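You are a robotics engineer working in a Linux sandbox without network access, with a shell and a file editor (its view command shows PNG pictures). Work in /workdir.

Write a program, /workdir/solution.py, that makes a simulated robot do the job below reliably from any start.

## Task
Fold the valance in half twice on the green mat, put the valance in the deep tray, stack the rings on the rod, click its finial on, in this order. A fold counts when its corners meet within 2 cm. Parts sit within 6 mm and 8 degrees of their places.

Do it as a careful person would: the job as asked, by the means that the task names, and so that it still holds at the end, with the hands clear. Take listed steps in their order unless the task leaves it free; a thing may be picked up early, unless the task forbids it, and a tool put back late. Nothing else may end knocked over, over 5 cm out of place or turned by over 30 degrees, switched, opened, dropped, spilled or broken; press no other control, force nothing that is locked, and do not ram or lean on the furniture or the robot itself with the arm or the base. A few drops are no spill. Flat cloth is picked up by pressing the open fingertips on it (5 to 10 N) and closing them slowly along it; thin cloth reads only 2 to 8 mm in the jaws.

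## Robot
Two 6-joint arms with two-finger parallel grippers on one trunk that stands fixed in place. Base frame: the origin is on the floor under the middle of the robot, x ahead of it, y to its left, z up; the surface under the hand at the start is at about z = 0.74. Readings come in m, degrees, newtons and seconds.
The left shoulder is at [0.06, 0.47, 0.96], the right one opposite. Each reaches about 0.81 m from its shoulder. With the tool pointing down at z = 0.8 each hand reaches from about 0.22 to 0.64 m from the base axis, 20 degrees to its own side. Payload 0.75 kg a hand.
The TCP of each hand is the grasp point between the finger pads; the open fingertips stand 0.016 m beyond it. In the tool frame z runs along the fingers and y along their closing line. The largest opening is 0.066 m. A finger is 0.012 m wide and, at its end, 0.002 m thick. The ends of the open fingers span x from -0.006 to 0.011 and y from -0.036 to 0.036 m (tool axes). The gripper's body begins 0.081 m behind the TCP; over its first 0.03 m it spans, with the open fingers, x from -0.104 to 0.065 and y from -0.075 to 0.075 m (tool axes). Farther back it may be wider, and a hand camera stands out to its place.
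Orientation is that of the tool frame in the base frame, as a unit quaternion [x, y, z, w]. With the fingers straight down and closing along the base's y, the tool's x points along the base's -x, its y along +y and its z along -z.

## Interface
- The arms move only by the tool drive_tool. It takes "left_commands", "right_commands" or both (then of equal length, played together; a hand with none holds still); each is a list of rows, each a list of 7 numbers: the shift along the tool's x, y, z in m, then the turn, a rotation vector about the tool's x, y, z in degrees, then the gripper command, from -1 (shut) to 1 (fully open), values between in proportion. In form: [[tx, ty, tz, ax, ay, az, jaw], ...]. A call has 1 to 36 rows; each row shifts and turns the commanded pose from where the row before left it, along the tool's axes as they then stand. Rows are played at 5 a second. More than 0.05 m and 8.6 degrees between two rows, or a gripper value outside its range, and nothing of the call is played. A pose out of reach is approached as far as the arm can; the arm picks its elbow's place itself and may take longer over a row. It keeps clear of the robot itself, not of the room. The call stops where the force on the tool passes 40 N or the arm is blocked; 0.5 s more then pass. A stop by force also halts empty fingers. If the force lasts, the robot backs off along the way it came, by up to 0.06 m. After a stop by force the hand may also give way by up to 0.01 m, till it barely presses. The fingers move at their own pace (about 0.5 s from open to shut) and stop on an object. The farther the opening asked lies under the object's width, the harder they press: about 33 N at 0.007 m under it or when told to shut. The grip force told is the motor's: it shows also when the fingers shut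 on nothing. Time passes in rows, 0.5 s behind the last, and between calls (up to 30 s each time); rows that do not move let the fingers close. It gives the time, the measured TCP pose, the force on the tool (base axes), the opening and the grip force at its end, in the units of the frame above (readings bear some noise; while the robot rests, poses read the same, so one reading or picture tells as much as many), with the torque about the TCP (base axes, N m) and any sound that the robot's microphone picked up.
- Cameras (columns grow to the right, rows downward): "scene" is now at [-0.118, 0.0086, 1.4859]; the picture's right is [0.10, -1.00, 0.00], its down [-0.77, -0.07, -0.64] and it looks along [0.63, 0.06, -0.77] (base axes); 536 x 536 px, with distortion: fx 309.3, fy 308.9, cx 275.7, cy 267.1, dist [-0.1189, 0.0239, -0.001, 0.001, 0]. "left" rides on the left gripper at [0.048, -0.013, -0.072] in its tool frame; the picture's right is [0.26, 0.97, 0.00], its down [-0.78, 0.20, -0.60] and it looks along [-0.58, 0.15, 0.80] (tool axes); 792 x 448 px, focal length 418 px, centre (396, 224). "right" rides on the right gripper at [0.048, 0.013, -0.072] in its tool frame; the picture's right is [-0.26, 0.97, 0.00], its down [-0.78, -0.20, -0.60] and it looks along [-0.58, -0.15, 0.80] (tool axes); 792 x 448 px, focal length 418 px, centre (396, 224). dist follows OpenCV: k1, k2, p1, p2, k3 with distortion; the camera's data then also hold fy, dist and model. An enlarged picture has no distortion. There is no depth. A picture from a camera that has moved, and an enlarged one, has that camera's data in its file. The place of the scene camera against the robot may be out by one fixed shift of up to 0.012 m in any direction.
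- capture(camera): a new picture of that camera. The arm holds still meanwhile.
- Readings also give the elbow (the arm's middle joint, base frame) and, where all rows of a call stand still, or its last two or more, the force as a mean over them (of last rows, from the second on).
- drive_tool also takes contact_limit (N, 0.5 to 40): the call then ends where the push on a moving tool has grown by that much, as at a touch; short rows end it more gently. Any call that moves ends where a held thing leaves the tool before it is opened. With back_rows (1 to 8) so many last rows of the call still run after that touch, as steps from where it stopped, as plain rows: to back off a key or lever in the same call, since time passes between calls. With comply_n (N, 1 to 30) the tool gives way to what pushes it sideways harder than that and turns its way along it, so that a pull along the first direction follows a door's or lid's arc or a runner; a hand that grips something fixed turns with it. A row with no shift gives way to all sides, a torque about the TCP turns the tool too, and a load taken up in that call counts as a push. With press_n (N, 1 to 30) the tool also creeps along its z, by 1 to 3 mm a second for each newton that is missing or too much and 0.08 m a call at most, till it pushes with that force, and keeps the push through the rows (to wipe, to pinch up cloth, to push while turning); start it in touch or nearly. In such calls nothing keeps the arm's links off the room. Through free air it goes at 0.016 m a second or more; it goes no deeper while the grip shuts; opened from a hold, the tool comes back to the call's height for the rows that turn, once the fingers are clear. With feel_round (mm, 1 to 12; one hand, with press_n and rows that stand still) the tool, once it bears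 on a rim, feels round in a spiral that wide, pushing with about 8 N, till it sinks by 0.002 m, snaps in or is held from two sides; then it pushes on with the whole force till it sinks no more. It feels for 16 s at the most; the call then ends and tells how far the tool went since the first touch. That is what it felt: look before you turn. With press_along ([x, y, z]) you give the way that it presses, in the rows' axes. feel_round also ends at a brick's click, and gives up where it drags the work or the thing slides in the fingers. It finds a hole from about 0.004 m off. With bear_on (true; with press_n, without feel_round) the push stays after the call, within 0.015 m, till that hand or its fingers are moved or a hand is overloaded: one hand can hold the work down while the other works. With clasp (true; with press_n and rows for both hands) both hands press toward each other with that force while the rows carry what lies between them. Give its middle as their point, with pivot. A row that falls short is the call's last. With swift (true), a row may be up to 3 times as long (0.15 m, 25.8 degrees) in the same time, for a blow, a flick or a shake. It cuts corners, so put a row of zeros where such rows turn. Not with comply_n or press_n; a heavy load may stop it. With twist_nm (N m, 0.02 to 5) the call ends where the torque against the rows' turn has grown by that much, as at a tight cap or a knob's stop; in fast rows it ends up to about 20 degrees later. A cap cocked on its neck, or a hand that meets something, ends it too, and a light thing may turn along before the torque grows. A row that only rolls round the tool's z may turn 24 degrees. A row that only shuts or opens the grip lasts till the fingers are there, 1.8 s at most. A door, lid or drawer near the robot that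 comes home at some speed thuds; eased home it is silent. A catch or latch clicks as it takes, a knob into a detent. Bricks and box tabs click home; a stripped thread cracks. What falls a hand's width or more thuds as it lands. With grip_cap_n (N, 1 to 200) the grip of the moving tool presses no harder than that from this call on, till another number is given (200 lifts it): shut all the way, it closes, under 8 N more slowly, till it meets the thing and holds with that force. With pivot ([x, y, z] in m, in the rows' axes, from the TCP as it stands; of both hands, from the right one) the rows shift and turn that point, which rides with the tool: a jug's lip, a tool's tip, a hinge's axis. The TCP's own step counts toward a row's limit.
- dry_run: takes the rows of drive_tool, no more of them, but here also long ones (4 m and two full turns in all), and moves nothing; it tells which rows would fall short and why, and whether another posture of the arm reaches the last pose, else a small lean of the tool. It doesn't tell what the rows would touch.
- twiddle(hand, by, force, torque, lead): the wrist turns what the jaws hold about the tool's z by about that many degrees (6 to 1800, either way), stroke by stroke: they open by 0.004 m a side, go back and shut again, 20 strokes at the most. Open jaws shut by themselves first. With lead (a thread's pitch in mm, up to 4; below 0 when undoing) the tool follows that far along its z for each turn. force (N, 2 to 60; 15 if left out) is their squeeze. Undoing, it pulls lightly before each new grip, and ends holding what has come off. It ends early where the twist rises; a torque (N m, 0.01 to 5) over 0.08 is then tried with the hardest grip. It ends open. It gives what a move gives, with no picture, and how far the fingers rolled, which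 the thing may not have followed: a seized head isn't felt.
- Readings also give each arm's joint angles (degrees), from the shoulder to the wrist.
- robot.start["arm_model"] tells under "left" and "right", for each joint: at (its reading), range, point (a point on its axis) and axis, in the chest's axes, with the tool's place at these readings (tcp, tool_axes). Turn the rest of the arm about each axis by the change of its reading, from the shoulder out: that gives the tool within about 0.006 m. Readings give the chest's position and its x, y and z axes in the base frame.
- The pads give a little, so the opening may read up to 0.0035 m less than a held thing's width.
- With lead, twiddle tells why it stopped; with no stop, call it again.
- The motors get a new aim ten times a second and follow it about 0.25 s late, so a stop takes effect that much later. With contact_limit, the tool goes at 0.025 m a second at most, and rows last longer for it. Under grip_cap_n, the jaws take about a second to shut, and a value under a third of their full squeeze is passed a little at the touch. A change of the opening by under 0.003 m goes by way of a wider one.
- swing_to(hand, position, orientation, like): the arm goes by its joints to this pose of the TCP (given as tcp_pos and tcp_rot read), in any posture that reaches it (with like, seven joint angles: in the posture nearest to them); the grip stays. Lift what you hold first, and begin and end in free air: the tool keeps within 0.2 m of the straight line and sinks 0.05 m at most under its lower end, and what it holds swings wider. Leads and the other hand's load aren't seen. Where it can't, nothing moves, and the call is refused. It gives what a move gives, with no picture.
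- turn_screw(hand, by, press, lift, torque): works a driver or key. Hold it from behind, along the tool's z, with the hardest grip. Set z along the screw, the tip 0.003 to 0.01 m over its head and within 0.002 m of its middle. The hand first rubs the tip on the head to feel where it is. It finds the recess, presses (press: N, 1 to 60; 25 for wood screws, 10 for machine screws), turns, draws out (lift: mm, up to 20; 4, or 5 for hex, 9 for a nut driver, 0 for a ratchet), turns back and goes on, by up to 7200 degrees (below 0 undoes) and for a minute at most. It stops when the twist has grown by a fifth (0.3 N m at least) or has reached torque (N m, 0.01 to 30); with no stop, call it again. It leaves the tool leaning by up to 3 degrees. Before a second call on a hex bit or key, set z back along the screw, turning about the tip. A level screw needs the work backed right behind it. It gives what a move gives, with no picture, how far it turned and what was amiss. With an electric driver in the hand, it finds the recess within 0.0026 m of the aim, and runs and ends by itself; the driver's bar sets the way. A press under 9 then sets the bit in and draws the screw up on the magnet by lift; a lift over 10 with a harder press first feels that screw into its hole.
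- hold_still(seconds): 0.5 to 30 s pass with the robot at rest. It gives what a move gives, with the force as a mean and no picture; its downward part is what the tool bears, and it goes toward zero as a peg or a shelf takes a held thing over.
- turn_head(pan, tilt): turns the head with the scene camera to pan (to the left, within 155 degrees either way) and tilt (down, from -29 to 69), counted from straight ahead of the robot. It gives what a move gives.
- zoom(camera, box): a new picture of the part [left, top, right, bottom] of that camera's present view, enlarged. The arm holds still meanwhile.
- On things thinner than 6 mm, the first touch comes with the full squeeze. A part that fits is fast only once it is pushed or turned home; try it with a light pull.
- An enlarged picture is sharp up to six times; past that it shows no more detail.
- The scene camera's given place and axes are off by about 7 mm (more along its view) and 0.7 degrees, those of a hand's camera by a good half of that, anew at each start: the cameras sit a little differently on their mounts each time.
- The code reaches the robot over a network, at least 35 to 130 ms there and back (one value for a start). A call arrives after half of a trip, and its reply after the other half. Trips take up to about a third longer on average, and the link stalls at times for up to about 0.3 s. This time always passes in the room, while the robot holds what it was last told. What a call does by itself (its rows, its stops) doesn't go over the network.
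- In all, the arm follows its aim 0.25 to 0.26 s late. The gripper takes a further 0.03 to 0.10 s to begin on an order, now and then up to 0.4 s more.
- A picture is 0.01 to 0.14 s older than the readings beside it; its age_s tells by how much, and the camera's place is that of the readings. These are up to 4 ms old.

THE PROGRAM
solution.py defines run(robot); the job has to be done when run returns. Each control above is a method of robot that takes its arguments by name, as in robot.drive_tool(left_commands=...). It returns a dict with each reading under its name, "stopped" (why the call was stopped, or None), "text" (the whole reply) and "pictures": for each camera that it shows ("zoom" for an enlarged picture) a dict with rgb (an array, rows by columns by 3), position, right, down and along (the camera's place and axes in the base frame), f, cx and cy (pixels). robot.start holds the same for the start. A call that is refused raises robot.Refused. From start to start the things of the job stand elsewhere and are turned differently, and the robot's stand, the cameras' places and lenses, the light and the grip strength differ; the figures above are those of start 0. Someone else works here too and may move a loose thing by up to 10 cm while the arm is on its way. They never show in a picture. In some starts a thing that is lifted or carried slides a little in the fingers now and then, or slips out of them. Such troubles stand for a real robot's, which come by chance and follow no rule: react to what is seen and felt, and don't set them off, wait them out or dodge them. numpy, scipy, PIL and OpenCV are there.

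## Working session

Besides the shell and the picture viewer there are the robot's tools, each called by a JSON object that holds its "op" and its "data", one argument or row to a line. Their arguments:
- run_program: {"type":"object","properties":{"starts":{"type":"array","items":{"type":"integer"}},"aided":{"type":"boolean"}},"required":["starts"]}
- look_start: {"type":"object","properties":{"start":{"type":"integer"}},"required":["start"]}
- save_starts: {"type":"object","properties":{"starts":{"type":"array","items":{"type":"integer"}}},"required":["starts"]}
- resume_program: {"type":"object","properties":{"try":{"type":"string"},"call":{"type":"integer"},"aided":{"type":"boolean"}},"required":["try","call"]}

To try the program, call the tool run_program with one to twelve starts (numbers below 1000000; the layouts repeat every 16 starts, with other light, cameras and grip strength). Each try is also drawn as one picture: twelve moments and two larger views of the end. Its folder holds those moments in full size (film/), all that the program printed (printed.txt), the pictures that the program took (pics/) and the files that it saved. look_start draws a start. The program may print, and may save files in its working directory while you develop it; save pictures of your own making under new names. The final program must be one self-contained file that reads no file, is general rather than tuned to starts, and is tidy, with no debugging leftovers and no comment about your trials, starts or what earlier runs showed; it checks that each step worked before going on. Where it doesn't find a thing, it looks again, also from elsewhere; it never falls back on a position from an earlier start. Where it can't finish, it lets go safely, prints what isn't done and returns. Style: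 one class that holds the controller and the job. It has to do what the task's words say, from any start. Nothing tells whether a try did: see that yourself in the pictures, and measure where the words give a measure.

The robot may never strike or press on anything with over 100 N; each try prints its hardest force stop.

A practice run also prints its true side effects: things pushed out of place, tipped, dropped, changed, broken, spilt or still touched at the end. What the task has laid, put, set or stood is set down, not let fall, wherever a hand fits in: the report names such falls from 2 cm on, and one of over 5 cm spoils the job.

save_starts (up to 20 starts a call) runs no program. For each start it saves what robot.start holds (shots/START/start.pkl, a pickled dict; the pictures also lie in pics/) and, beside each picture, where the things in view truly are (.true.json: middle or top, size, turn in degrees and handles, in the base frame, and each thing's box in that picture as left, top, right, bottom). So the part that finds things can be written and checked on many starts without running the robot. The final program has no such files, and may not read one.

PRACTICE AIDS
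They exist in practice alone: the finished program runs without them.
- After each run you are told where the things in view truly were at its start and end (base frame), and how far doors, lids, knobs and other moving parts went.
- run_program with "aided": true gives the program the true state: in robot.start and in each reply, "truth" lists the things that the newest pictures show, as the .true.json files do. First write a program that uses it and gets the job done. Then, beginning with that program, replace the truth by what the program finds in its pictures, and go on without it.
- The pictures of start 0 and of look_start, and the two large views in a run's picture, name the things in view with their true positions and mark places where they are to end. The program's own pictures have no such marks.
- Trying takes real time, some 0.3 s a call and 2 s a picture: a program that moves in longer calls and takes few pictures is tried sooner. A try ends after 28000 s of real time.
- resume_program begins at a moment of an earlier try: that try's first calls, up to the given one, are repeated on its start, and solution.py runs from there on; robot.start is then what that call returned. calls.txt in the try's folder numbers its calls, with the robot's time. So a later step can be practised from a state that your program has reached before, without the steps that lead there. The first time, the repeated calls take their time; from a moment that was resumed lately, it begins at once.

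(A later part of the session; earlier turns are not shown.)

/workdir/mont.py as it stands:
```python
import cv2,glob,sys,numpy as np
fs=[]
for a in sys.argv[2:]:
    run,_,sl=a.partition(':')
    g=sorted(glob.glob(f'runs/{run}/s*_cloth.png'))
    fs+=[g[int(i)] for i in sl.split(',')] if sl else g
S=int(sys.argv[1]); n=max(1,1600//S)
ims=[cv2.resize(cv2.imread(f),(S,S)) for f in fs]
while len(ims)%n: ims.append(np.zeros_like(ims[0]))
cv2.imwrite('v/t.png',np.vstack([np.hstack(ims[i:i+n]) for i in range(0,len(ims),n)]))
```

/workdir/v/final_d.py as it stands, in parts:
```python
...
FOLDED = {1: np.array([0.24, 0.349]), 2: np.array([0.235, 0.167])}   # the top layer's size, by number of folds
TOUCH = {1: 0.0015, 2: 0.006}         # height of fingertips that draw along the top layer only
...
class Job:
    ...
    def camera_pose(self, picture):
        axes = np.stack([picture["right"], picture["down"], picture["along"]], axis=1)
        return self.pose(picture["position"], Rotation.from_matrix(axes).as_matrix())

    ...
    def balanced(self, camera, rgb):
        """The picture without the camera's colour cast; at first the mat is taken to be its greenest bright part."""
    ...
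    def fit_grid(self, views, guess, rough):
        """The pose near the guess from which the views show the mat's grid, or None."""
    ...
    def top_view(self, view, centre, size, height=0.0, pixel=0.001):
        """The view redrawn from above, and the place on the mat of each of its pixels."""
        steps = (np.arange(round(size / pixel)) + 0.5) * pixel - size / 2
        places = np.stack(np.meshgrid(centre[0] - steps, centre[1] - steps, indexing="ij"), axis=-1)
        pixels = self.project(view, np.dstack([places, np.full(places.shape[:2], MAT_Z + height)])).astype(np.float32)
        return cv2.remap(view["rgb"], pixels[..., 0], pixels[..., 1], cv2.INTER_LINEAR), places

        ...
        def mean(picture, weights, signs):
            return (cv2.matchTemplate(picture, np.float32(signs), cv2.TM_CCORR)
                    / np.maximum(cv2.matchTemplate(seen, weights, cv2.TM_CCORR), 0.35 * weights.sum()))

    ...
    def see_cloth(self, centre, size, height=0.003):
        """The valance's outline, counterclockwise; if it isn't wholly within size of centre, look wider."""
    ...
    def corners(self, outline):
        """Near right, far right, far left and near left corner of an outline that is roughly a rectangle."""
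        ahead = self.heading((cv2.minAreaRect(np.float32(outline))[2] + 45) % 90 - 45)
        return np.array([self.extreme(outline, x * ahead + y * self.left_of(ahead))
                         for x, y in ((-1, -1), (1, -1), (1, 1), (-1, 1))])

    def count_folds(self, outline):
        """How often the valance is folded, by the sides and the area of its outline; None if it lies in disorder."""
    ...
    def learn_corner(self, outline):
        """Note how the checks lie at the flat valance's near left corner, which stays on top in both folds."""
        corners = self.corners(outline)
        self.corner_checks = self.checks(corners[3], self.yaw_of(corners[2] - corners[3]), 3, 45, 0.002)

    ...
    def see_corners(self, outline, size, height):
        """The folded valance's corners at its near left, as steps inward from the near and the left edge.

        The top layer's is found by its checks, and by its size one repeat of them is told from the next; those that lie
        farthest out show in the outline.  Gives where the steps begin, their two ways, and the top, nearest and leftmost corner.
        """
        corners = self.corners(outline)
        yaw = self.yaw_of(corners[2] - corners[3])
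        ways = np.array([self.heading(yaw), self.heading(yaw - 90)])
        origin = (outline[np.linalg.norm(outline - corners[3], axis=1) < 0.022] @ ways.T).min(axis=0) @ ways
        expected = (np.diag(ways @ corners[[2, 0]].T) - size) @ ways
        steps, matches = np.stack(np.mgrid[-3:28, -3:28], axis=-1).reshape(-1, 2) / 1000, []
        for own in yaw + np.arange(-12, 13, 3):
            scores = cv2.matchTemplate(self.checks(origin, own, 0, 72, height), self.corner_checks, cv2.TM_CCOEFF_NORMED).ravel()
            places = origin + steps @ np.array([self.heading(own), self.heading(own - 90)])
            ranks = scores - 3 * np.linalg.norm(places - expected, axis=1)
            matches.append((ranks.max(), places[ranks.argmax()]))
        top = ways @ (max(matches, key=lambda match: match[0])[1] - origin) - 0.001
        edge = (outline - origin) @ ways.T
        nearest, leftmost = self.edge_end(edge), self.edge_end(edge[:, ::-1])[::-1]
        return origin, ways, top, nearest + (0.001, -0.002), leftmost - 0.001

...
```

View /workdir/v/t.png

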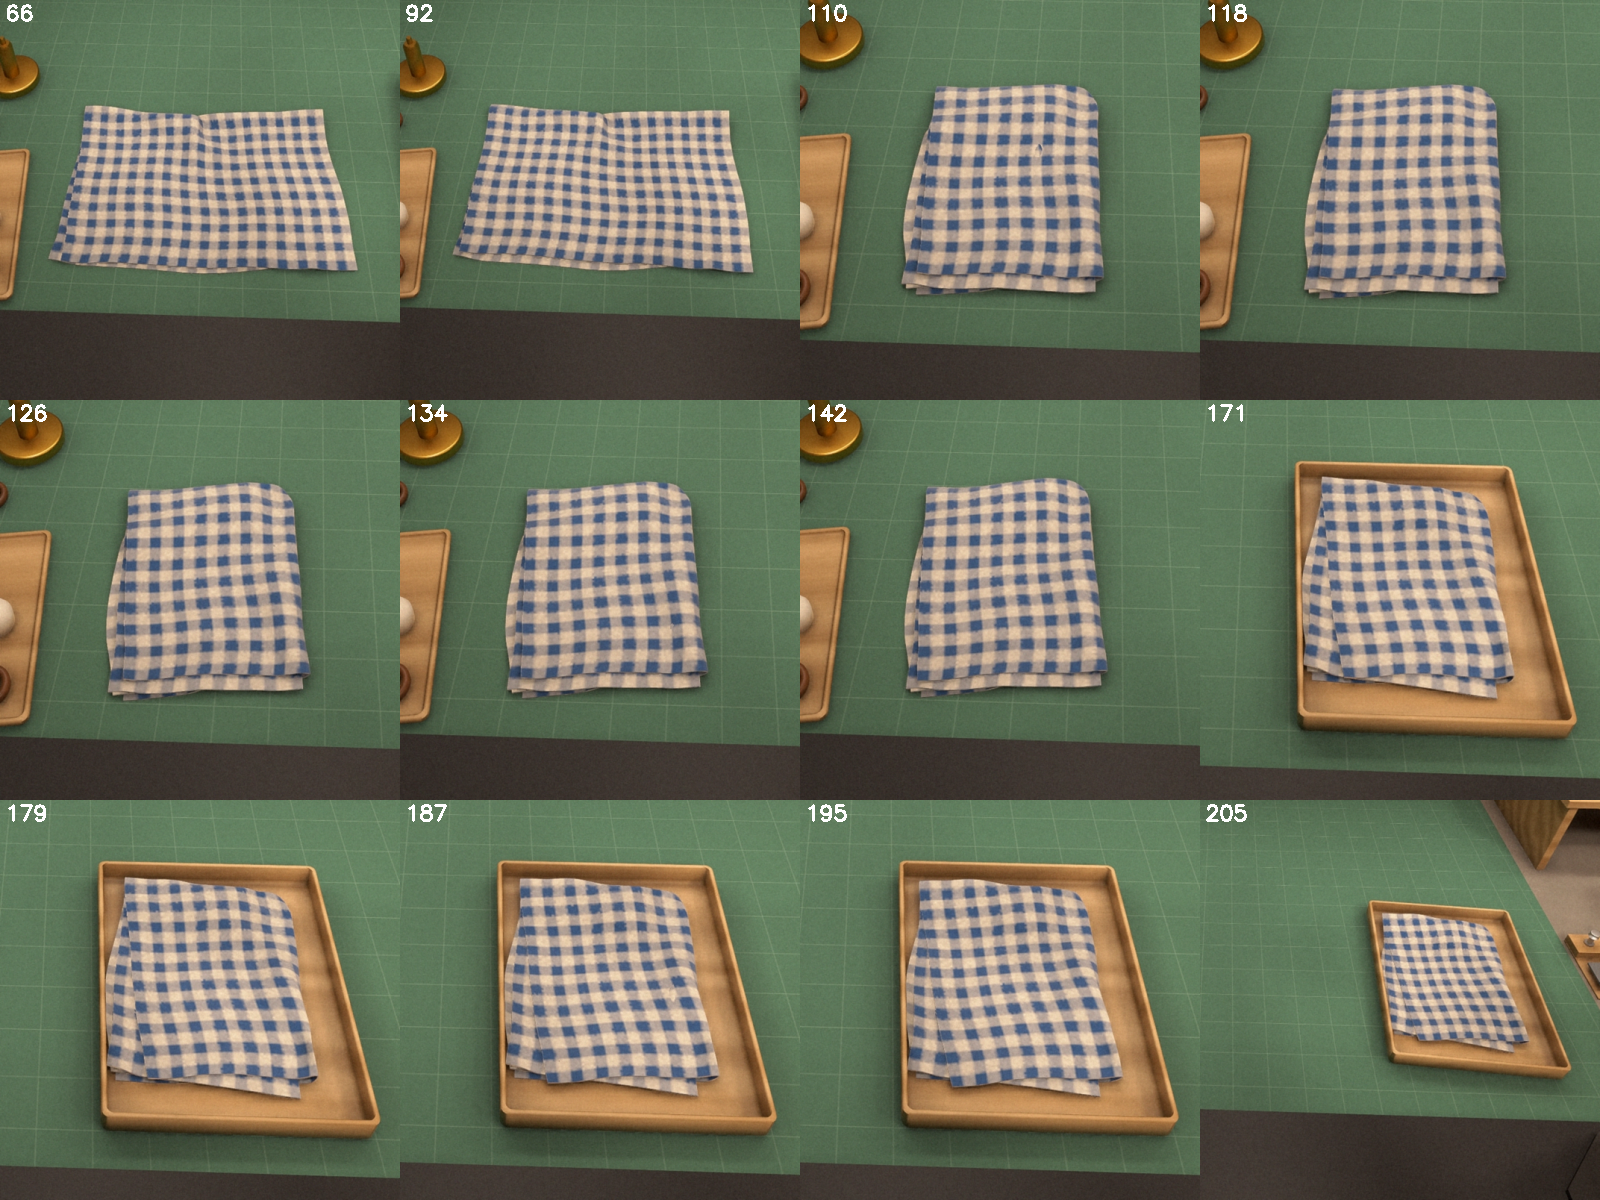

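```bash
cd /workdir; cat src/20_cam.py | sed -n 1,117p; cat src/50_look.py; cat runs/141_start491/pics/171_zoom.json; cat t17.py | head -40
```

```text
    # ------------------------------------------------------------------ cameras

    def camera_pose(self, picture):
        axes = np.stack([picture["right"], picture["down"], picture["along"]], axis=1)
        return self.pose(picture["position"], Rotation.from_matrix(axes).as_matrix())

    @staticmethod
    def rays(view, pixels):
        """Directions of pixels in the camera's own axes."""
        pixels = np.asarray(pixels, float).reshape(-1, 2) + 0.5
        return np.c_[(pixels - (view["cx"], view["cy"])) / view["f"], np.ones(len(pixels))]

    @staticmethod
    def project(view, points):
        local = (np.asarray(points, float) - view["pose"][:3, 3]) @ view["pose"][:3, :3]
        depth = np.maximum(local[..., 2:], 1e-3)
        return local[..., :2] / depth * view["f"] + (view["cx"] - 0.5, view["cy"] - 0.5)

    @staticmethod
    def colours(rgb):
        """Logarithms of red, green and blue as multiples of the mat's."""
        return cv2.split(np.log((cv2.GaussianBlur(rgb, (0, 0), 0.8) + 3) / (MAT_RGB + 3)))

    def is_mat(self, rgb):
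        red, green, blue = self.colours(rgb)
        return (np.abs(red - green) < 0.24) & (np.abs(blue - green) < 0.2) & (green > -1.2)

    def balanced(self, camera, rgb):
        """The picture without the camera's colour cast; at first the mat is taken to be its greenest bright part."""
        rgb = rgb.astype(np.float32)
        if camera not in self.gains:
            red, green, blue = self.colours(cv2.GaussianBlur(rgb, (0, 0), 2))
            bright = green > np.percentile(green, 90) - 0.9
            tint = np.stack([red - green, blue - green], axis=-1)[bright]
            greenest = tint[:, 0] + 0.25 * tint[:, 1]
            self.gains[camera] = MAT_RGB / np.median(rgb[bright][greenest < np.percentile(greenest, 15)], axis=0)
        clipped = rgb > 248
        mat = self.is_mat(rgb * self.gains[camera]) & ~clipped.any(axis=2)
        if mat.mean() > 0.05:
            self.gains[camera] = MAT_RGB / np.median(rgb[mat], axis=0)
        rgb *= self.gains[camera]
        return np.where(clipped, rgb.max(axis=2, keepdims=True), rgb)

    def grid_marks(self, view):
        """Rays to the middles of the mat's lines, and the normals of the planes that hold the lines."""
        inside = ndimage.binary_erosion(self.is_mat(view["rgb"]), iterations=5)
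        if inside.sum() < 500:
            return np.zeros((0, 3)), np.zeros((0, 3))
        level = np.log(view["rgb"].sum(axis=2) + 30)
        gx, gy, gxx, gxy, gyy = (ndimage.gaussian_filter(level, 1.6, order=order)
                                 for order in ((0, 1), (1, 0), (0, 2), (1, 1), (2, 0)))
        weight = np.hypot((gxx - gyy) / 2, gxy) * inside * (gxx + gyy < 0)
        angle = np.arctan2(-cv2.GaussianBlur(2 * gxy * weight, (0, 0), 3),
                           -cv2.GaussianBlur((gxx - gyy) * weight, (0, 0), 3)) / 2
        nx, ny = np.cos(angle), np.sin(angle)
        bend = gxx * nx * nx + 2 * gxy * nx * ny + gyy * ny * ny
        offset = -(gx * nx + gy * ny) / np.minimum(bend, -1e-9)
        crest = inside & (bend < -3 * np.median(np.abs(bend[inside]))) & (np.abs(offset) < 0.6)
        _, labels, stats, _ = cv2.connectedComponentsWithStats(crest.astype(np.uint8))
        crest &= (stats[:, 4] >= 10)[labels]
        rows, columns = np.nonzero(crest)
        pixels = np.c_[columns + (offset * nx)[crest], rows + (offset * ny)[crest]]
        rays = self.rays(view, pixels)
        normals = np.cross(rays, self.rays(view, pixels + np.c_[-ny[crest], nx[crest]]))
        return rays, normals / np.linalg.norm(normals, axis=1, keepdims=True)

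    def level_by_grid(self, rays, normals, axes):
        """Camera axes in which the mat's lines run along x and y."""
        for width in (0.12, 0.08, 0.05, 0.04, 0.03, 0.03):
            turned = normals @ axes.T
            along = np.eye(3)[(np.abs(turned[:, 1]) < np.abs(turned[:, 0])).astype(int)]
            miss = (turned * along).sum(axis=1)
            weight = ((rays @ axes.T)[:, 2] < -0.3) / (1 + (miss / width) ** 2) ** 2
            slope = np.cross(turned, along)
            step = np.linalg.solve(slope.T @ (slope * weight[:, None]) + 0.3 * np.eye(3), slope.T @ (weight * miss))
            axes = self.turn(-step) @ axes
        return axes

    def fit_grid(self, views, guess, rough):
        """The pose near the guess from which the views show the mat's grid, or None."""
        rays, normals = (np.vstack(part) for part in zip(*map(self.grid_marks, views)))
        if len(rays) < 300:
            return None
        axes = self.level_by_grid(rays, normals, guess[:3, :3]) if rough else guess[:3, :3]
        turned = np.abs(normals @ axes.T)[:, :2]
        keep = (turned.min(axis=1) < 0.12) & ((rays @ axes.T)[:, 2] < -0.35)
        rays, across = rays[keep], turned[keep].argmax(axis=1)
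        if np.bincount(across, minlength=2).min() < 100:
            return None
        each, sides = np.arange(len(rays)), np.eye(3)[across]
        down = rays @ axes.T
        spread = down[:, :2] / -down[:, 2:]
        heights = guess[2, 3] - MAT_Z + np.arange(-0.025, 0.025, 0.001)
        waves = np.exp(2j * np.pi / GRID * np.outer(heights, spread[each, across]) - (spread ** 2).sum(axis=1) / 2)
        sums = waves @ sides[:, :2]
        best = np.abs(sums).sum(axis=1).argmax()
        place = np.r_[-np.angle(sums[best]) * GRID / (2 * np.pi), heights[best]]
        for width in (8, 6, 4, 3, 2, 1.5, 1, 1):
            down = rays @ axes.T
            spread = down[:, :2] / -down[:, 2:]
            slant = spread[each, across]
            miss = (place[across] + place[2] * slant + GRID / 2) % GRID - GRID / 2
            pixel = place[2] * np.sqrt((1 + (spread ** 2).sum(axis=1)) * (1 + slant ** 2)) / views[0]["f"]
            weight = 1 / (pixel * (1 + (miss / width / np.maximum(0.001, 0.7 * pixel)) ** 2)) ** 2
            push = place[2] * (sides + np.outer(slant, UP)) / -down[:, 2:]
            slope = np.c_[np.cross(down, push), sides[:, :2], slant]
            normal = slope.T @ (slope * weight[:, None]) + 1e3 * np.eye(6)
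            step = -np.linalg.solve(normal, slope.T @ (weight * miss))
            axes, place = self.turn(step[:3]) @ axes, place + step[3:]
        doubt = np.sqrt(np.diag(np.linalg.inv(normal)))
        if np.mean(np.abs(miss) < 1.2 * pixel) < 0.9 or doubt[:3].max() > 0.002 or doubt[3:].max() > 0.0012:
            return None
        if self.phase is None:
            self.phase = guess[:2, 3] - place[:2]
        shift = (place[:2] + self.phase - guess[:2, 3] + GRID / 2) % GRID - GRID / 2
        return self.pose(self.at(guess[:2, 3] + shift, place[2]), axes)

    # ------------------------------------------------------------------ looking

    def hand_view(self, hand, learn=True):
        """A picture of a hand's camera with its true pose; the grid in it improves the arm's model."""
        picture = self.robot.capture(camera=hand)["pictures"][hand]
        read, told = self.reading(hand), self.camera_pose(picture)
        mount, joints = np.linalg.inv(read) @ told, self.joints(hand, read)
        guess = self.arm_error(joints, self.errors[hand]) @ read @ self.mounted(mount, self.errors[hand])
        view = dict(picture, rgb=self.balanced(hand, picture["rgb"]), mount=mount, pose=guess)
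        seen = self.fit_grid([view], guess, rough=len(self.sightings[hand]) < 2)
        if seen is not None:
            view["pose"] = seen
            if learn:
                self.sightings[hand].append((read, joints, mount, seen))
                self.fit_arm(hand)
        return view

    def scene_view(self, centre, size):
        """An enlarged picture of the scene camera that is about size wide at centre."""
        head = self.head
        local = (centre - head["pose"][:3, 3]) @ head["pose"][:3, :3]
        lens = np.array([[head["f"], 0, head["cx"]], [0, head.get("fy", head["f"]), head["cy"]], [0, 0, 1]])
        middle = cv2.projectPoints(local[None], np.zeros(3), np.zeros(3), lens, head.get("dist"))[0].ravel()
        limits = np.array(head["rgb"].shape[1::-1])
        half = np.clip(size / 2 * head["f"] / local[2], limits.min() / 12, limits.min() / 2)
        middle = np.clip(middle, half, limits - half)
        box = [int(round(value)) for value in (*(middle - half), *(middle + half))]
        picture = self.robot.zoom(camera="scene", box=box)["pictures"]["zoom"]
        return dict(picture, rgb=self.balanced("scene", picture["rgb"]), pose=self.camera_pose(picture) @ self.scene_error)

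    def top_view(self, view, centre, size, height=0.0, pixel=0.001):
        """The view redrawn from above, and the place on the mat of each of its pixels."""
        steps = (np.arange(round(size / pixel)) + 0.5) * pixel - size / 2
        places = np.stack(np.meshgrid(centre[0] - steps, centre[1] - steps, indexing="ij"), axis=-1)
        pixels = self.project(view, np.dstack([places, np.full(places.shape[:2], MAT_Z + height)])).astype(np.float32)
        return cv2.remap(view["rgb"], pixels[..., 0], pixels[..., 1], cv2.INTER_LINEAR), places

    def calibrate(self):
        """Show each hand camera the mat from several poses, then set the scene camera right."""
        self.head = dict(self.robot.start["pictures"]["scene"])
        self.head["pose"] = self.camera_pose(self.head)
        views = {hand: [] for hand in HANDS}
        for hand in HANDS:
            self.anchor(hand)
        for x, y, height, yaw, lean in SIGHTS:
            self.move({hand: self.downward(self.at((x, y * side), height), yaw * side, lean)
                       for hand, side in zip(HANDS, (1, -1))}, gap=MAX_GAP, rest=1)
            for hand in HANDS:
                views[hand].append(self.hand_view(hand))
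            if min(map(len, self.sightings.values())) >= 5:
                break
        if min(map(len, self.sightings.values())) < 2:
            raise Failed("the hand cameras do not show the mat's grid")
        for hand in HANDS:
            self.find_tips(hand, views[hand])
            self.fit_arm(hand)
        self.move({hand: self.rest_pose(hand) for hand in HANDS})
        views = []
        for centre, size in (((0.5, 0.3), 0.5), ((0.55, -0.15), 0.5), ((0.35, 0.2), 0.35), ((0.7, 0.1), 0.35), ((0.3, -0.1), 0.35)):
            views.append(self.scene_view(self.at(centre, 0), size))
            seen = self.fit_grid(views, views[0]["pose"], rough=False) if len(views) > 1 else None
            if seen is not None:
                self.scene_error = np.linalg.inv(views[0]["pose"]) @ seen
                return
        raise Failed("the scene camera does not show the mat's grid")

{"position": [-0.1091, 0.0032, 1.4988], "right": [0.0328, -0.9995, 0.0], "down": [-0.6771, -0.0222, -0.7356], "along": [0.7352, 0.0241, -0.6774], "f": 1155.0, "cx": 58.0, "cy": -12.8, "age_s": 0.1}import glob,re,ast,sys,numpy as np
R=[]
for f in sorted(glob.glob('/workdir/runs/*/log.txt')):
    n=int(f.split('/')[-2][:3])
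    if n<int(sys.argv[1]): continue
    L=open(f).read().split('\n'); f1=None; pin=None; tries=0
    for i,l in enumerate(L):
        m=re.match(r'TRUTH (\w+) (\[\[.*\]\]) top (\S+)',l)
        if m and L[i+1].startswith('corners'):
            c=np.array(ast.literal_eval(m[2]),float)[:,:2]; k=np.array(ast.literal_eval(L[i+1][8:]))
            if m[1]=='f2' and pin and len(pin)==2 and f1 is not None:
                u=k[2]-k[3]; u/=np.linalg.norm(u); M=np.array([u,[-u[1],u[0]]]); r=(c-c[1])@M.T
                v=(f1[2]-f1[1])/np.linalg.norm(f1[2]-f1[1]); w=np.array([v[1],-v[0]]); mid=f1[1:3].mean(0)
                p={h:np.array(pin[h][0][:2])-mid for h in pin}
                R.append([n,int(f.split('start')[-1][:-8]),tries,p['r']@v,p['r']@w,pin['r'][2],p['l']@v,pin['l'][2],(f1[0]-f1[1])@w,(f1[0]-f1[1])@v,(f1[3]-f1[2])@v,*r[0],*r[2],*r[3]])
            f1=c if m[1]=='f1' else None; pin=None
        if l.startswith('bare'): pin={}; tries=0
        if l.startswith('pinched') and pin is not None:
            tries+=1
            for h in ast.literal_eval(l[l.index('[('):]): pin[h[0]]=h[1:]
R=np.array(R); np.save('v/t17.npy',R)
print('run start tries | r lat, r in, r gap | l lat, l gap | f1 ABx ABy DCy | A C D')
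for r in R[np.argsort(R[:,3])]: print('%3d %3d %d | %4.1f %3.0f %3.1f | %3.0f %3.1f | %3.0f %3.0f %3.0f | A%3.0f,%3.0f C%3.0f,%3.0f D%3.0f,%3.0f'%tuple(r))
```

```bash
cd /workdir; cat > off.py <<'E'
import json,glob,pickle,sys,cv2,numpy as np,importlib.util,os
def load(path='solution.py'):
    sp=importlib.util.spec_from_file_location('m',path); m=importlib.util.module_from_spec(sp); sp.loader.exec_module(m); return m
def unaided(m,run):
    j=m.Job.__new__(m.Job); j.gains={}; j.phase=None; j.scene_error=np.eye(4)
    fs=sorted(glob.glob(f'runs/{run}/pics/*_zoom.png'))
    def view(f):
        p=json.load(open(f[:-3]+'json')); rgb=cv2.imread(f)[...,::-1]
        return dict(p,rgb=j.balanced('scene',rgb),pose=j.camera_pose(p)@j.scene_error)
    vs=[]
    for f in fs[:5]:
        vs.append(view(f)); s=j.fit_grid(vs,vs[0]['pose'],rough=False) if len(vs)>1 else None
        if s is not None: j.scene_error=np.linalg.inv(vs[0]['pose'])@s; break
    return j,{int(os.path.basename(f)[:3]):f for f in fs},view
def outline(j,v,height,centre=(0.45,-0.05),size=0.9):
    j.scene_view=lambda *a:v
    return j.see_cloth(np.array(centre),size,height)
E
cat > t23.py <<'E'
from off import *
np.set_printoptions(precision=1,suppress=True)
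m=load(sys.argv[1])
for run in sys.argv[2:]:
    j,fs,view=unaided(m,run); print(run)
    ks=sorted(fs); first=True
    for k in ks[4:]:
        if k>260: break
        v=view(fs[k])
        if v['f']<600: continue
        try: o=outline(j,v,0.003)
        except Exception as e: continue
        n=j.count_folds(o)
        if n==0: j.learn_corner(o)
        if n in(1,2) and hasattr(j,'corner_checks'):
            tray=o[:,1].mean()<-0.03 and n==2
            fl=0.005 if tray else 0
            if tray: o=outline(j,v,0.008)
            _,_,top,a,b=j.see_corners(o,m.FOLDED[n],fl+m.TOUCH[n]+0.002)
            print('  ',k,n,'tray' if tray else '',top*1000,a*1000,b*1000)
E
sed 's/np.mgrid\[-3:28, -3:28\]/np.mgrid[-3:52, -3:52]/; s/self.checks(origin, own, 0, 72, height)/self.checks(origin, own, 0, 96, height)/' v/final_d.py > v/wide.py
python3 t23.py v/final_d.py 141_start491 141_start485 141_start492; python3 t23.py v/wide.py 141_start491 141_start485 141_start492
```

```text
141_start491
   65 1  [ 1.8 15.8] [4.6 0.2] [ 4.6 -0.9]
   66 1  [ 0.8 15.9] [3.7 0.1] [ 3.7 -0.9]
   79 1  [ 5.2 10.4] [3.5 1.2] [ 4.4 -0.9]
   92 1  [7.9 7.1] [ 4.5 -0.7] [ 3.5 -0.7]
   109 2  [16.6 13.2] [ 1.2 13.7] [10.7 -1. ]
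   110 2  [16.6 13.2] [ 1.2 14.7] [10.6 -1. ]
   118 2  [16.7 14.2] [ 1.3 14.3] [ 9.2 -0.2]
   126 2  [16.6 13.2] [ 1.3 13.9] [ 8.6 -0.4]
   134 2  [16.5 12.2] [ 1.5 13.8] [ 9.9 -0.4]
   142 2  [13. 11.] [ 1.3 14.2] [ 9.6 -1. ]
   143 2  [13. 11.] [ 1.3 14.1] [10.6 -1. ]
   170 2 tray [20.6  4.6] [1.  8.5] [15.3 -0.7]
   171 2 tray [20.8  5.6] [1.  8.4] [14.4 -0.7]
   179 2 tray [20.8  5.6] [1.1 8.4] [13.5 -0.6]
   187 2 tray [19.5  2.9] [1.4 8.1] [13.9 -0.7]
   195 2 tray [15.5  3.3] [1.4 7.1] [ 7.9 -0.4]
   196 2 tray [15.5  3.3] [1.3 7.9] [ 7.8 -0.6]
   205 2 tray [16.1 -0.8] [1.6 2.8] [7.2 0.8]
141_start485
   63 1  [ 1. 15.] [ 2.2 -0. ] [ 2.2 -1. ]
   64 1  [ 1. 15.] [ 2.2 -0. ] [ 2.2 -1. ]
   76 1  [ 2. 11.] [ 1. -1.] [-0. -1.]
   89 1  [6. 7.] [ 1.7 -0.9] [ 0.7 -1. ]
   106 2  [12.7  4.7] [1.1 1. ] [ 1.1 -1. ]
   107 2  [12.7  4.7] [ 2.2 -1. ] [ 1.2 -1. ]
   108 2  [12.7  4.7] [ 1.2 -0. ] [ 1.2 -1. ]
   132 2 tray [11.8 14.4] [ 0.1 19.2] [ 6.9 -0.9]
   133 2 tray [12.8 14.3] [ 1.  17.2] [ 7.7 -0.9]
   141 2 tray [ 6.7 12.6] [ 0.1 19.1] [ 6.9 -1. ]
   142 2 tray [ 6.7 12.6] [ 0.  20.1] [ 7. -1.]
   152 2 tray [ 7.7 11.6] [ 1.  10.9] [ 7.3 -0.3]
141_start492
   62 1  [ 2. 13.] [2.2 1.9] [ 3.2 -1. ]
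   63 1  [ 1. 13.] [ 2.2 -1. ] [ 1.2 -1. ]
   76 1  [ 3. 10.] [ 2. -1.] [ 1. -1.]
   88 1  [4. 9.] [2. 1.] [ 3. -1.]
   100 1  [4. 9.] [ 2. -1.] [ 1. -1.]
   112 1  [5. 9.] [2. 1.] [ 1.9 -1. ]
   129 2  [16.  3.] [-0.1 22.9] [ 4.5 -1. ]
   130 2  [15.  3.] [-0.  21.9] [ 3.5 -1. ]
   138 2  [12.  4.] [ 1.1 15.8] [ 4.7 -1. ]
   145 2  [10.  4.] [1.3 8.9] [ 2.8 -1. ]
   146 2  [10.  4.] [ 3.6 -1. ] [ 2.7 -1. ]
   170 2 tray [ 5.  17.5] [ 1.  15.5] [ 5.3 -0.8]
   171 2 tray [ 4.  17.6] [ 1.  10.4] [ 4.5 -0.8]
   178 2 tray [ 4.9 16.5] [ 1.7 10.4] [ 5.2 -0.8]
   186 2 tray [7.6 9.6] [ 1.  19.4] [ 6.1 -0.9]
   187 2 tray [6.6 9.6] [1.7 6.3] [ 5.3 -1. ]
   196 2 tray [8.6 9.5] [2.1 5.7] [ 6.5 -0.9]
141_start491
   65 1  [ 1.8 15.8] [4.6 0.2] [ 4.6 -0.9]
   66 1  [ 0.8 15.9] [3.7 0.1] [ 3.7 -0.9]
   79 1  [ 5.2 10.4] [3.5 1.2] [ 4.4 -0.9]
   92 1  [7.9 7.1] [ 4.5 -0.7] [ 3.5 -0.7]
   109 2  [16.6 13.2] [ 1.2 13.7] [10.7 -1. ]
   110 2  [16.6 13.2] [ 1.2 14.7] [10.6 -1. ]
   118 2  [16.7 14.2] [ 1.3 14.3] [ 9.2 -0.2]
   126 2  [16.6 13.2] [ 1.3 13.9] [ 8.6 -0.4]
   134 2  [16.5 12.2] [ 1.5 13.8] [ 9.9 -0.4]
   142 2  [13. 11.] [ 1.3 14.2] [ 9.6 -1. ]
   143 2  [13. 11.] [ 1.3 14.1] [10.6 -1. ]
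   170 2 tray [25.1 30.3] [1.  8.5] [15.3 -0.7]
   171 2 tray [25.1 30.3] [1.  8.4] [14.4 -0.7]
   179 2 tray [24.3 31.4] [1.1 8.4] [13.5 -0.6]
   187 2 tray [18.2 31.7] [1.4 8.1] [13.9 -0.7]
   195 2 tray [15.5 33.3] [1.4 7.1] [ 7.9 -0.4]
   196 2 tray [15.3 32.3] [1.3 7.9] [ 7.8 -0.6]
   205 2 tray [15.4 28.2] [1.6 2.8] [7.2 0.8]
141_start485
   63 1  [ 1. 15.] [ 2.2 -0. ] [ 2.2 -1. ]
   64 1  [ 1. 15.] [ 2.2 -0. ] [ 2.2 -1. ]
   76 1  [ 2. 11.] [ 1. -1.] [-0. -1.]
   89 1  [6. 7.] [ 1.7 -0.9] [ 0.7 -1. ]
   106 2  [12.7  4.7] [1.1 1. ] [ 1.1 -1. ]
   107 2  [12.7  4.7] [ 2.2 -1. ] [ 1.2 -1. ]
   108 2  [12.7  4.7] [ 1.2 -0. ] [ 1.2 -1. ]
   132 2 tray [11.8 14.4] [ 0.1 19.2] [ 6.9 -0.9]
   133 2 tray [12.8 14.3] [ 1.  17.2] [ 7.7 -0.9]
   141 2 tray [ 6.7 12.6] [ 0.1 19.1] [ 6.9 -1. ]
   142 2 tray [ 6.7 12.6] [ 0.  20.1] [ 7. -1.]
   152 2 tray [ 7.7 11.6] [ 1.  10.9] [ 7.3 -0.3]
141_start492
   62 1  [ 2. 13.] [2.2 1.9] [ 3.2 -1. ]
   63 1  [ 1. 13.] [ 2.2 -1. ] [ 1.2 -1. ]
   76 1  [ 3. 10.] [ 2. -1.] [ 1. -1.]
   88 1  [4. 9.] [2. 1.] [ 3. -1.]
   100 1  [4. 9.] [ 2. -1.] [ 1. -1.]
   112 1  [5. 9.] [2. 1.] [ 1.9 -1. ]
   129 2  [16.  3.] [-0.1 22.9] [ 4.5 -1. ]
   130 2  [15.  3.] [-0.  21.9] [ 3.5 -1. ]
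   138 2  [12.  4.] [ 1.1 15.8] [ 4.7 -1. ]
   145 2  [10.  4.] [1.3 8.9] [ 2.8 -1. ]
   146 2  [10.  4.] [ 3.6 -1. ] [ 2.7 -1. ]
   170 2 tray [ 5.  17.5] [ 1.  15.5] [ 5.3 -0.8]
   171 2 tray [ 4.  17.6] [ 1.  10.4] [ 4.5 -0.8]
   178 2 tray [ 4.9 16.5] [ 1.7 10.4] [ 5.2 -0.8]
   186 2 tray [7.6 9.6] [ 1.  19.4] [ 6.1 -0.9]
   187 2 tray [6.6 9.6] [1.7 6.3] [ 5.3 -1. ]
   196 2 tray [8.6 9.5] [2.1 5.7] [ 6.5 -0.9]
```

```bash
cd /workdir; cat > t24.py <<'E'
from off import *
m=load(sys.argv[1]); ims=[]
for a in sys.argv[2:]:
    run,ks=a.split(':'); j,fs,view=unaided(m,run)
    for k in sorted(fs)[4:12]:
        v=view(fs[k]); o=outline(j,v,0.003)
        if j.count_folds(o)==0: j.learn_corner(o); break
    for k in map(int,ks.split(',')):
        v=view(fs[k]); o=outline(j,v,0.003); tray=o[:,1].mean()<-0.03; fl=0.005*tray
        o=outline(j,v,fl+0.003)
        org,ways,top,a,b=j.see_corners(o,m.FOLDED[2],fl+0.008)
        c=j.corners(o); ex=(np.diag(ways@c[[2,0]].T)-m.FOLDED[2])@ways
        px=0.0003; rgb,pl=j.top_view(v,org+(0.03,-0.035),0.12,fl+0.005,px); im=np.clip(rgb,0,255).astype(np.uint8)[...,::-1].copy()
        P=lambda p:tuple(np.int32(np.round((pl[0,0]-p)[::-1]/px)))
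        for p,col in((org+top@ways,(0,128,255)),(org+a@ways,(0,0,255)),(org+b@ways,(255,128,0)),(ex,(0,255,0))): cv2.circle(im,P(p),4,col,-1)
        cv2.putText(im,run[-3:]+':%d'%k,(5,20),0,0.7,(255,255,255),2); ims.append(im)
while len(ims)%4: ims.append(np.zeros_like(ims[0]))
cv2.imwrite('v/t.png',np.vstack([np.hstack(ims[i:i+4]) for i in range(0,len(ims),4)]))
E
python3 t24.py v/wide.py 141_start491:143,171,187,196 141_start485:141,142 141_start492:130,186
```

```text
(no output)
```

View /workdir/v/t.png

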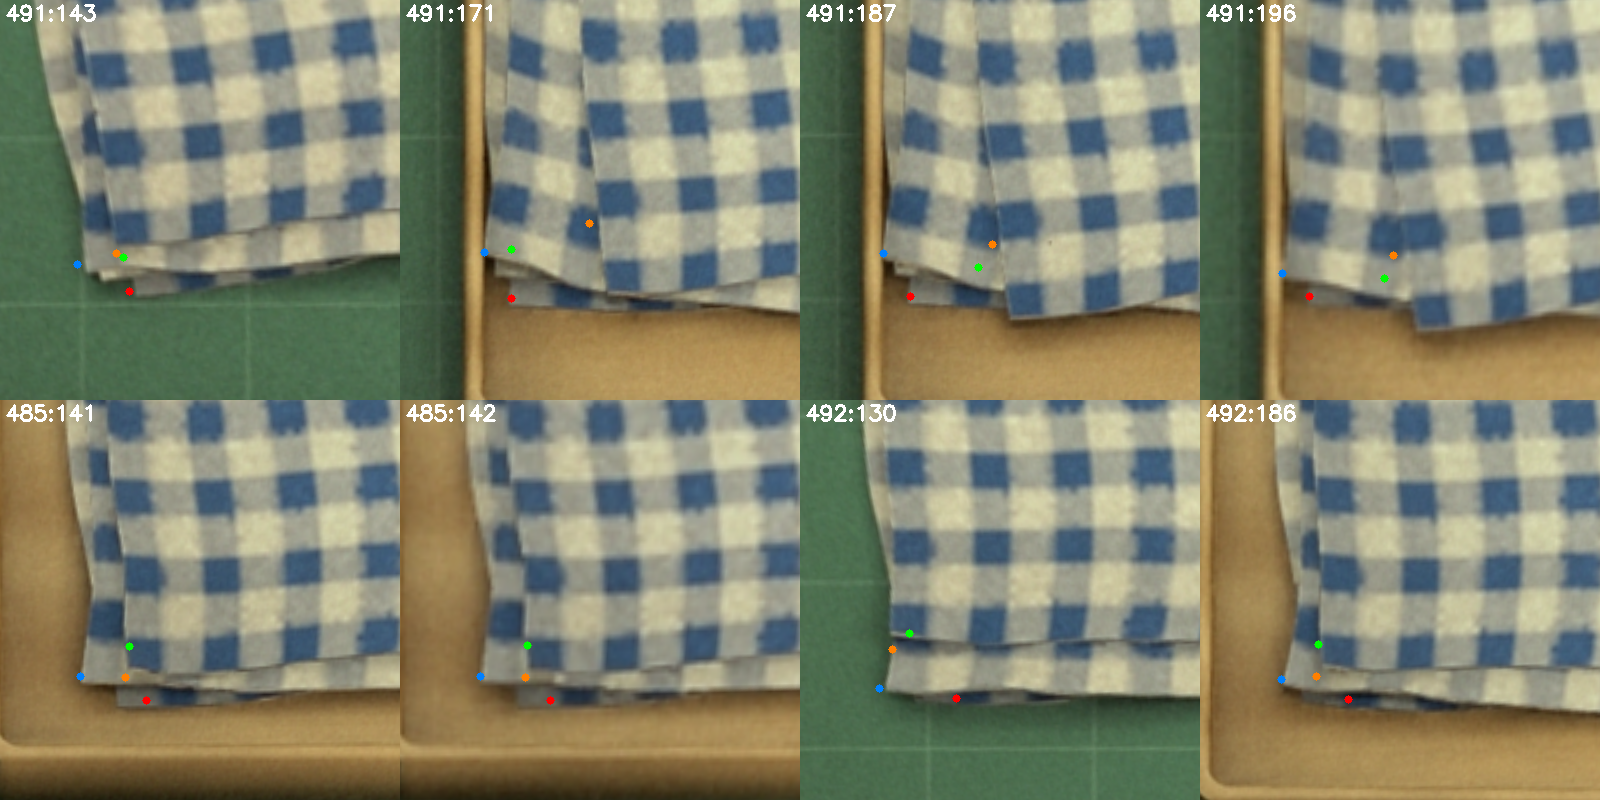

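```bash
cd /workdir; python3 mont.py 400 140_start470:1,2 139_start481:1,2 140_start469:1 140_start472:1 140_start476:1 139_start473:1; grep -h -m3 -E 'TRUTH' runs/140_start470/log.txt runs/139_start481/log.txt | cut -c1-160; grep -h -E 'CHECKPOINT folds|pinched|lane' runs/140_start470/log.txt runs/139_start481/log.txt | cut -c1-150 | head -30; ls -t e*.py | head -3; cat $(ls -t e*.py | head -1)
```

```text
TRUTH open [[434, 96, 2], [386, -128, 5], [480, 144, 14], [608, 362, 2]] top 0.766 open 0.6 gaps [229, 253, 68, 318, 288, 538]
TRUTH open [[264, -103, 1], [730, -104, 29], [664, 226, 7], [310, 242, 2]] top 0.769 open 0.89 gaps [467, 354, 518, 348, 337, 545]
TRUTH f1 [[297, -144, 5], [296, -111, 1], [314, 241, 1], [278, 207, 2]] top 0.755 open 0.52 gaps [33, 50, 385, 352, 352, 319]
TRUTH open [[376, -15, 2], [328, -239, 5], [422, 33, 14], [550, 251, 2]] top 0.766 open 0.6 gaps [229, 253, 68, 318, 288, 538]
TRUTH open [[258, -126, 1], [733, -124, 5], [665, 204, 5], [311, 210, 1]] top 0.761 open 0.91 gaps [475, 354, 524, 340, 335, 538]
TRUTH open [[294, -179, 1], [268, -116, 1], [305, 235, 4], [243, 167, 1]] top 0.758 open 0.54 gaps [68, 92, 414, 350, 353, 284]
lane 0.05421092555536931 0.275
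CHECKPOINT choose_lane call 22 t 17.6
CHECKPOINT foldsNone call 23 t 17.6
pinched #28 t=31 [('l', [508.0, 113.0, 1.0], 3.6, 2.2, 8.4), ('r', [408.0, -95.0, 2.0], 9.4, 2.5, 8.0)]
CHECKPOINT folds0 call 37 t 52.0
pinched #42 t=62 [('l', [537.0, 222.0, 1.0], 2.7, 2.7, 8.0), ('r', [504.0, -91.0, 2.0], 3.4, 6.7, 20.8)]
pinched #49 t=76 [('r', [504.0, -89.0, 2.0], 4.3, 2.7, 8.2)]
CHECKPOINT folds1 call 57 t 92.3
pinched #114 t=181 [('l', [317.0, 184.0, 2.0], 3.8, 2.5, 8.5), ('r', [318.0, -102.0, 2.0], 1.2, 2.5, 8.1)]
CHECKPOINT folds0_125 call 125 t 203.3
pinched #131 t=218 [('l', [308.0, 226.0, 0.0], 1.6, 2.5, 8.4), ('r', [289.0, -62.0, 2.0], 0.4, 2.5, 8.4)]
CHECKPOINT folds0_142 call 142 t 240.8
pinched #147 t=250 [('l', [474.0, 217.0, 1.0], 2.0, 2.7, 2.6), ('r', [481.0, -101.0, 2.0], 3.6, 2.7, 2.7)]
CHECKPOINT folds1_157 call 157 t 267.5
pinched #233 t=388 [('l', [281.0, 198.0, 1.0], 10.3, 3.2, 8.7), ('r', [315.0, -97.0, 2.0], 7.4, 2.5, 8.3)]
CHECKPOINT foldsNone_242 call 242 t 408.2
pinched #247 t=418 [('l', [439.0, 136.0, 1.0], 6.5, 2.2, 12.9), ('r', [528.0, -31.0, 5.0], 4.2, 3.5, 4.8)]
CHECKPOINT foldsNone_257 call 257 t 434.8
pinched #262 t=445 [('l', [251.0, 150.0, 1.0], 6.8, 2.5, 9.4), ('r', [385.0, -21.0, 2.0], 7.3, 2.5, 5.9)]
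CHECKPOINT folds0_271 call 271 t 465.5
pinched #276 t=475 [('l', [541.0, 189.0, 1.0], 5.2, 2.5, 7.9), ('r', [520.0, -126.0, 2.0], 3.3, 2.7, 7.9)]
CHECKPOINT folds1_284 call 284 t 491.3
pinched #301 t=518 [('l', [311.0, 199.0, 1.0], 0.4, 0.0, 25.0), ('r', [315.0, -95.0, 2.0], 0.9, 0.0, 25.6)]
pinched #310 t=530 [('l', [311.0, 195.0, 1.0], 9.2, 2.5, 7.8), ('r', [317.0, -92.0, 1.0], 6.9, 2.0, 8.4)]
pinched #317 t=541 [('r', [318.0, -88.0, 1.0], 8.5, 2.5, 7.9)]
CHECKPOINT folds0_326 call 326 t 560.5
pinched #332 t=571 [('l', [322.0, 210.0, 1.0], 1.4, 11.0, 8.8), ('r', [331.0, -89.0, 2.0], 0.6, 2.5, 8.3)]
CHECKPOINT folds0_343 call 343 t 592.8
pinched #348 t=602 [('l', [522.0, 202.0, 1.0], 5.3, 2.5, 9.1), ('r', [398.0, -109.0, 2.0], 6.2, 2.5, 7.9)]
CHECKPOINT foldsNone_356 call 356 t 619.6
e77.py
e76.py
e75.py
class T(Dev):
    def rel(self,l):
        self.robot.capture(camera='scene')
        c=(np.array(self.truth()[0]['own_corners'])+self.off()-[0,0,MAT_Z])*1000
        self.note('REL',l,c[0].round(),(c[1:]-c[0]).round().astype(int).tolist(),'gap',np.linalg.norm(c[:,None]-c,axis=2).max().round())
    def poke(self,hand,point,closing,height,shift):
        pose = self.across(hand, point, closing, height)
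        self.come_down({hand: pose}, 0.001); self.rel('down'); self.st('down',[hand])
        self.move({hand: self.shifted(pose, np.r_[shift, 0])}, speed=0.02, rest=1); self.rel('pushed'); self.st('pushed',[hand])
        self.rise([hand]); self.park(hand); self.rel('up')
V=[dict(at=(0.022,0.005),h=-0.001,sh=(-0.014,0.0)),dict(at=(0.035,0.005),h=-0.001,sh=(-0.016,0.010)),dict(at=(0.06,0.005),h=-0.001,sh=(-0.016,0.004))]
def run(robot):
    v=variant(*V)
    j=T.restore(robot,f'/workdir/runs/119_start462/ck_dragged.pkl')
    o=j.see_cloth((0.4,-0.15),0.45,TRAY_FLOOR+0.003); j.rel('start')
    origin,ways,top,nearest,leftmost=j.see_corners(o,FOLDED[2],TRAY_FLOOR+0.008); j.note('REL est',top*1000,nearest*1000,leftmost*1000)
    j.poke('right',origin+(leftmost+v['at'])@ways,ways[1],TRAY_FLOOR+v['h'],np.array(v['sh'])@ways)
    j.dress('right',o,TRAY_FLOOR,2); j.rel('dressed')
```

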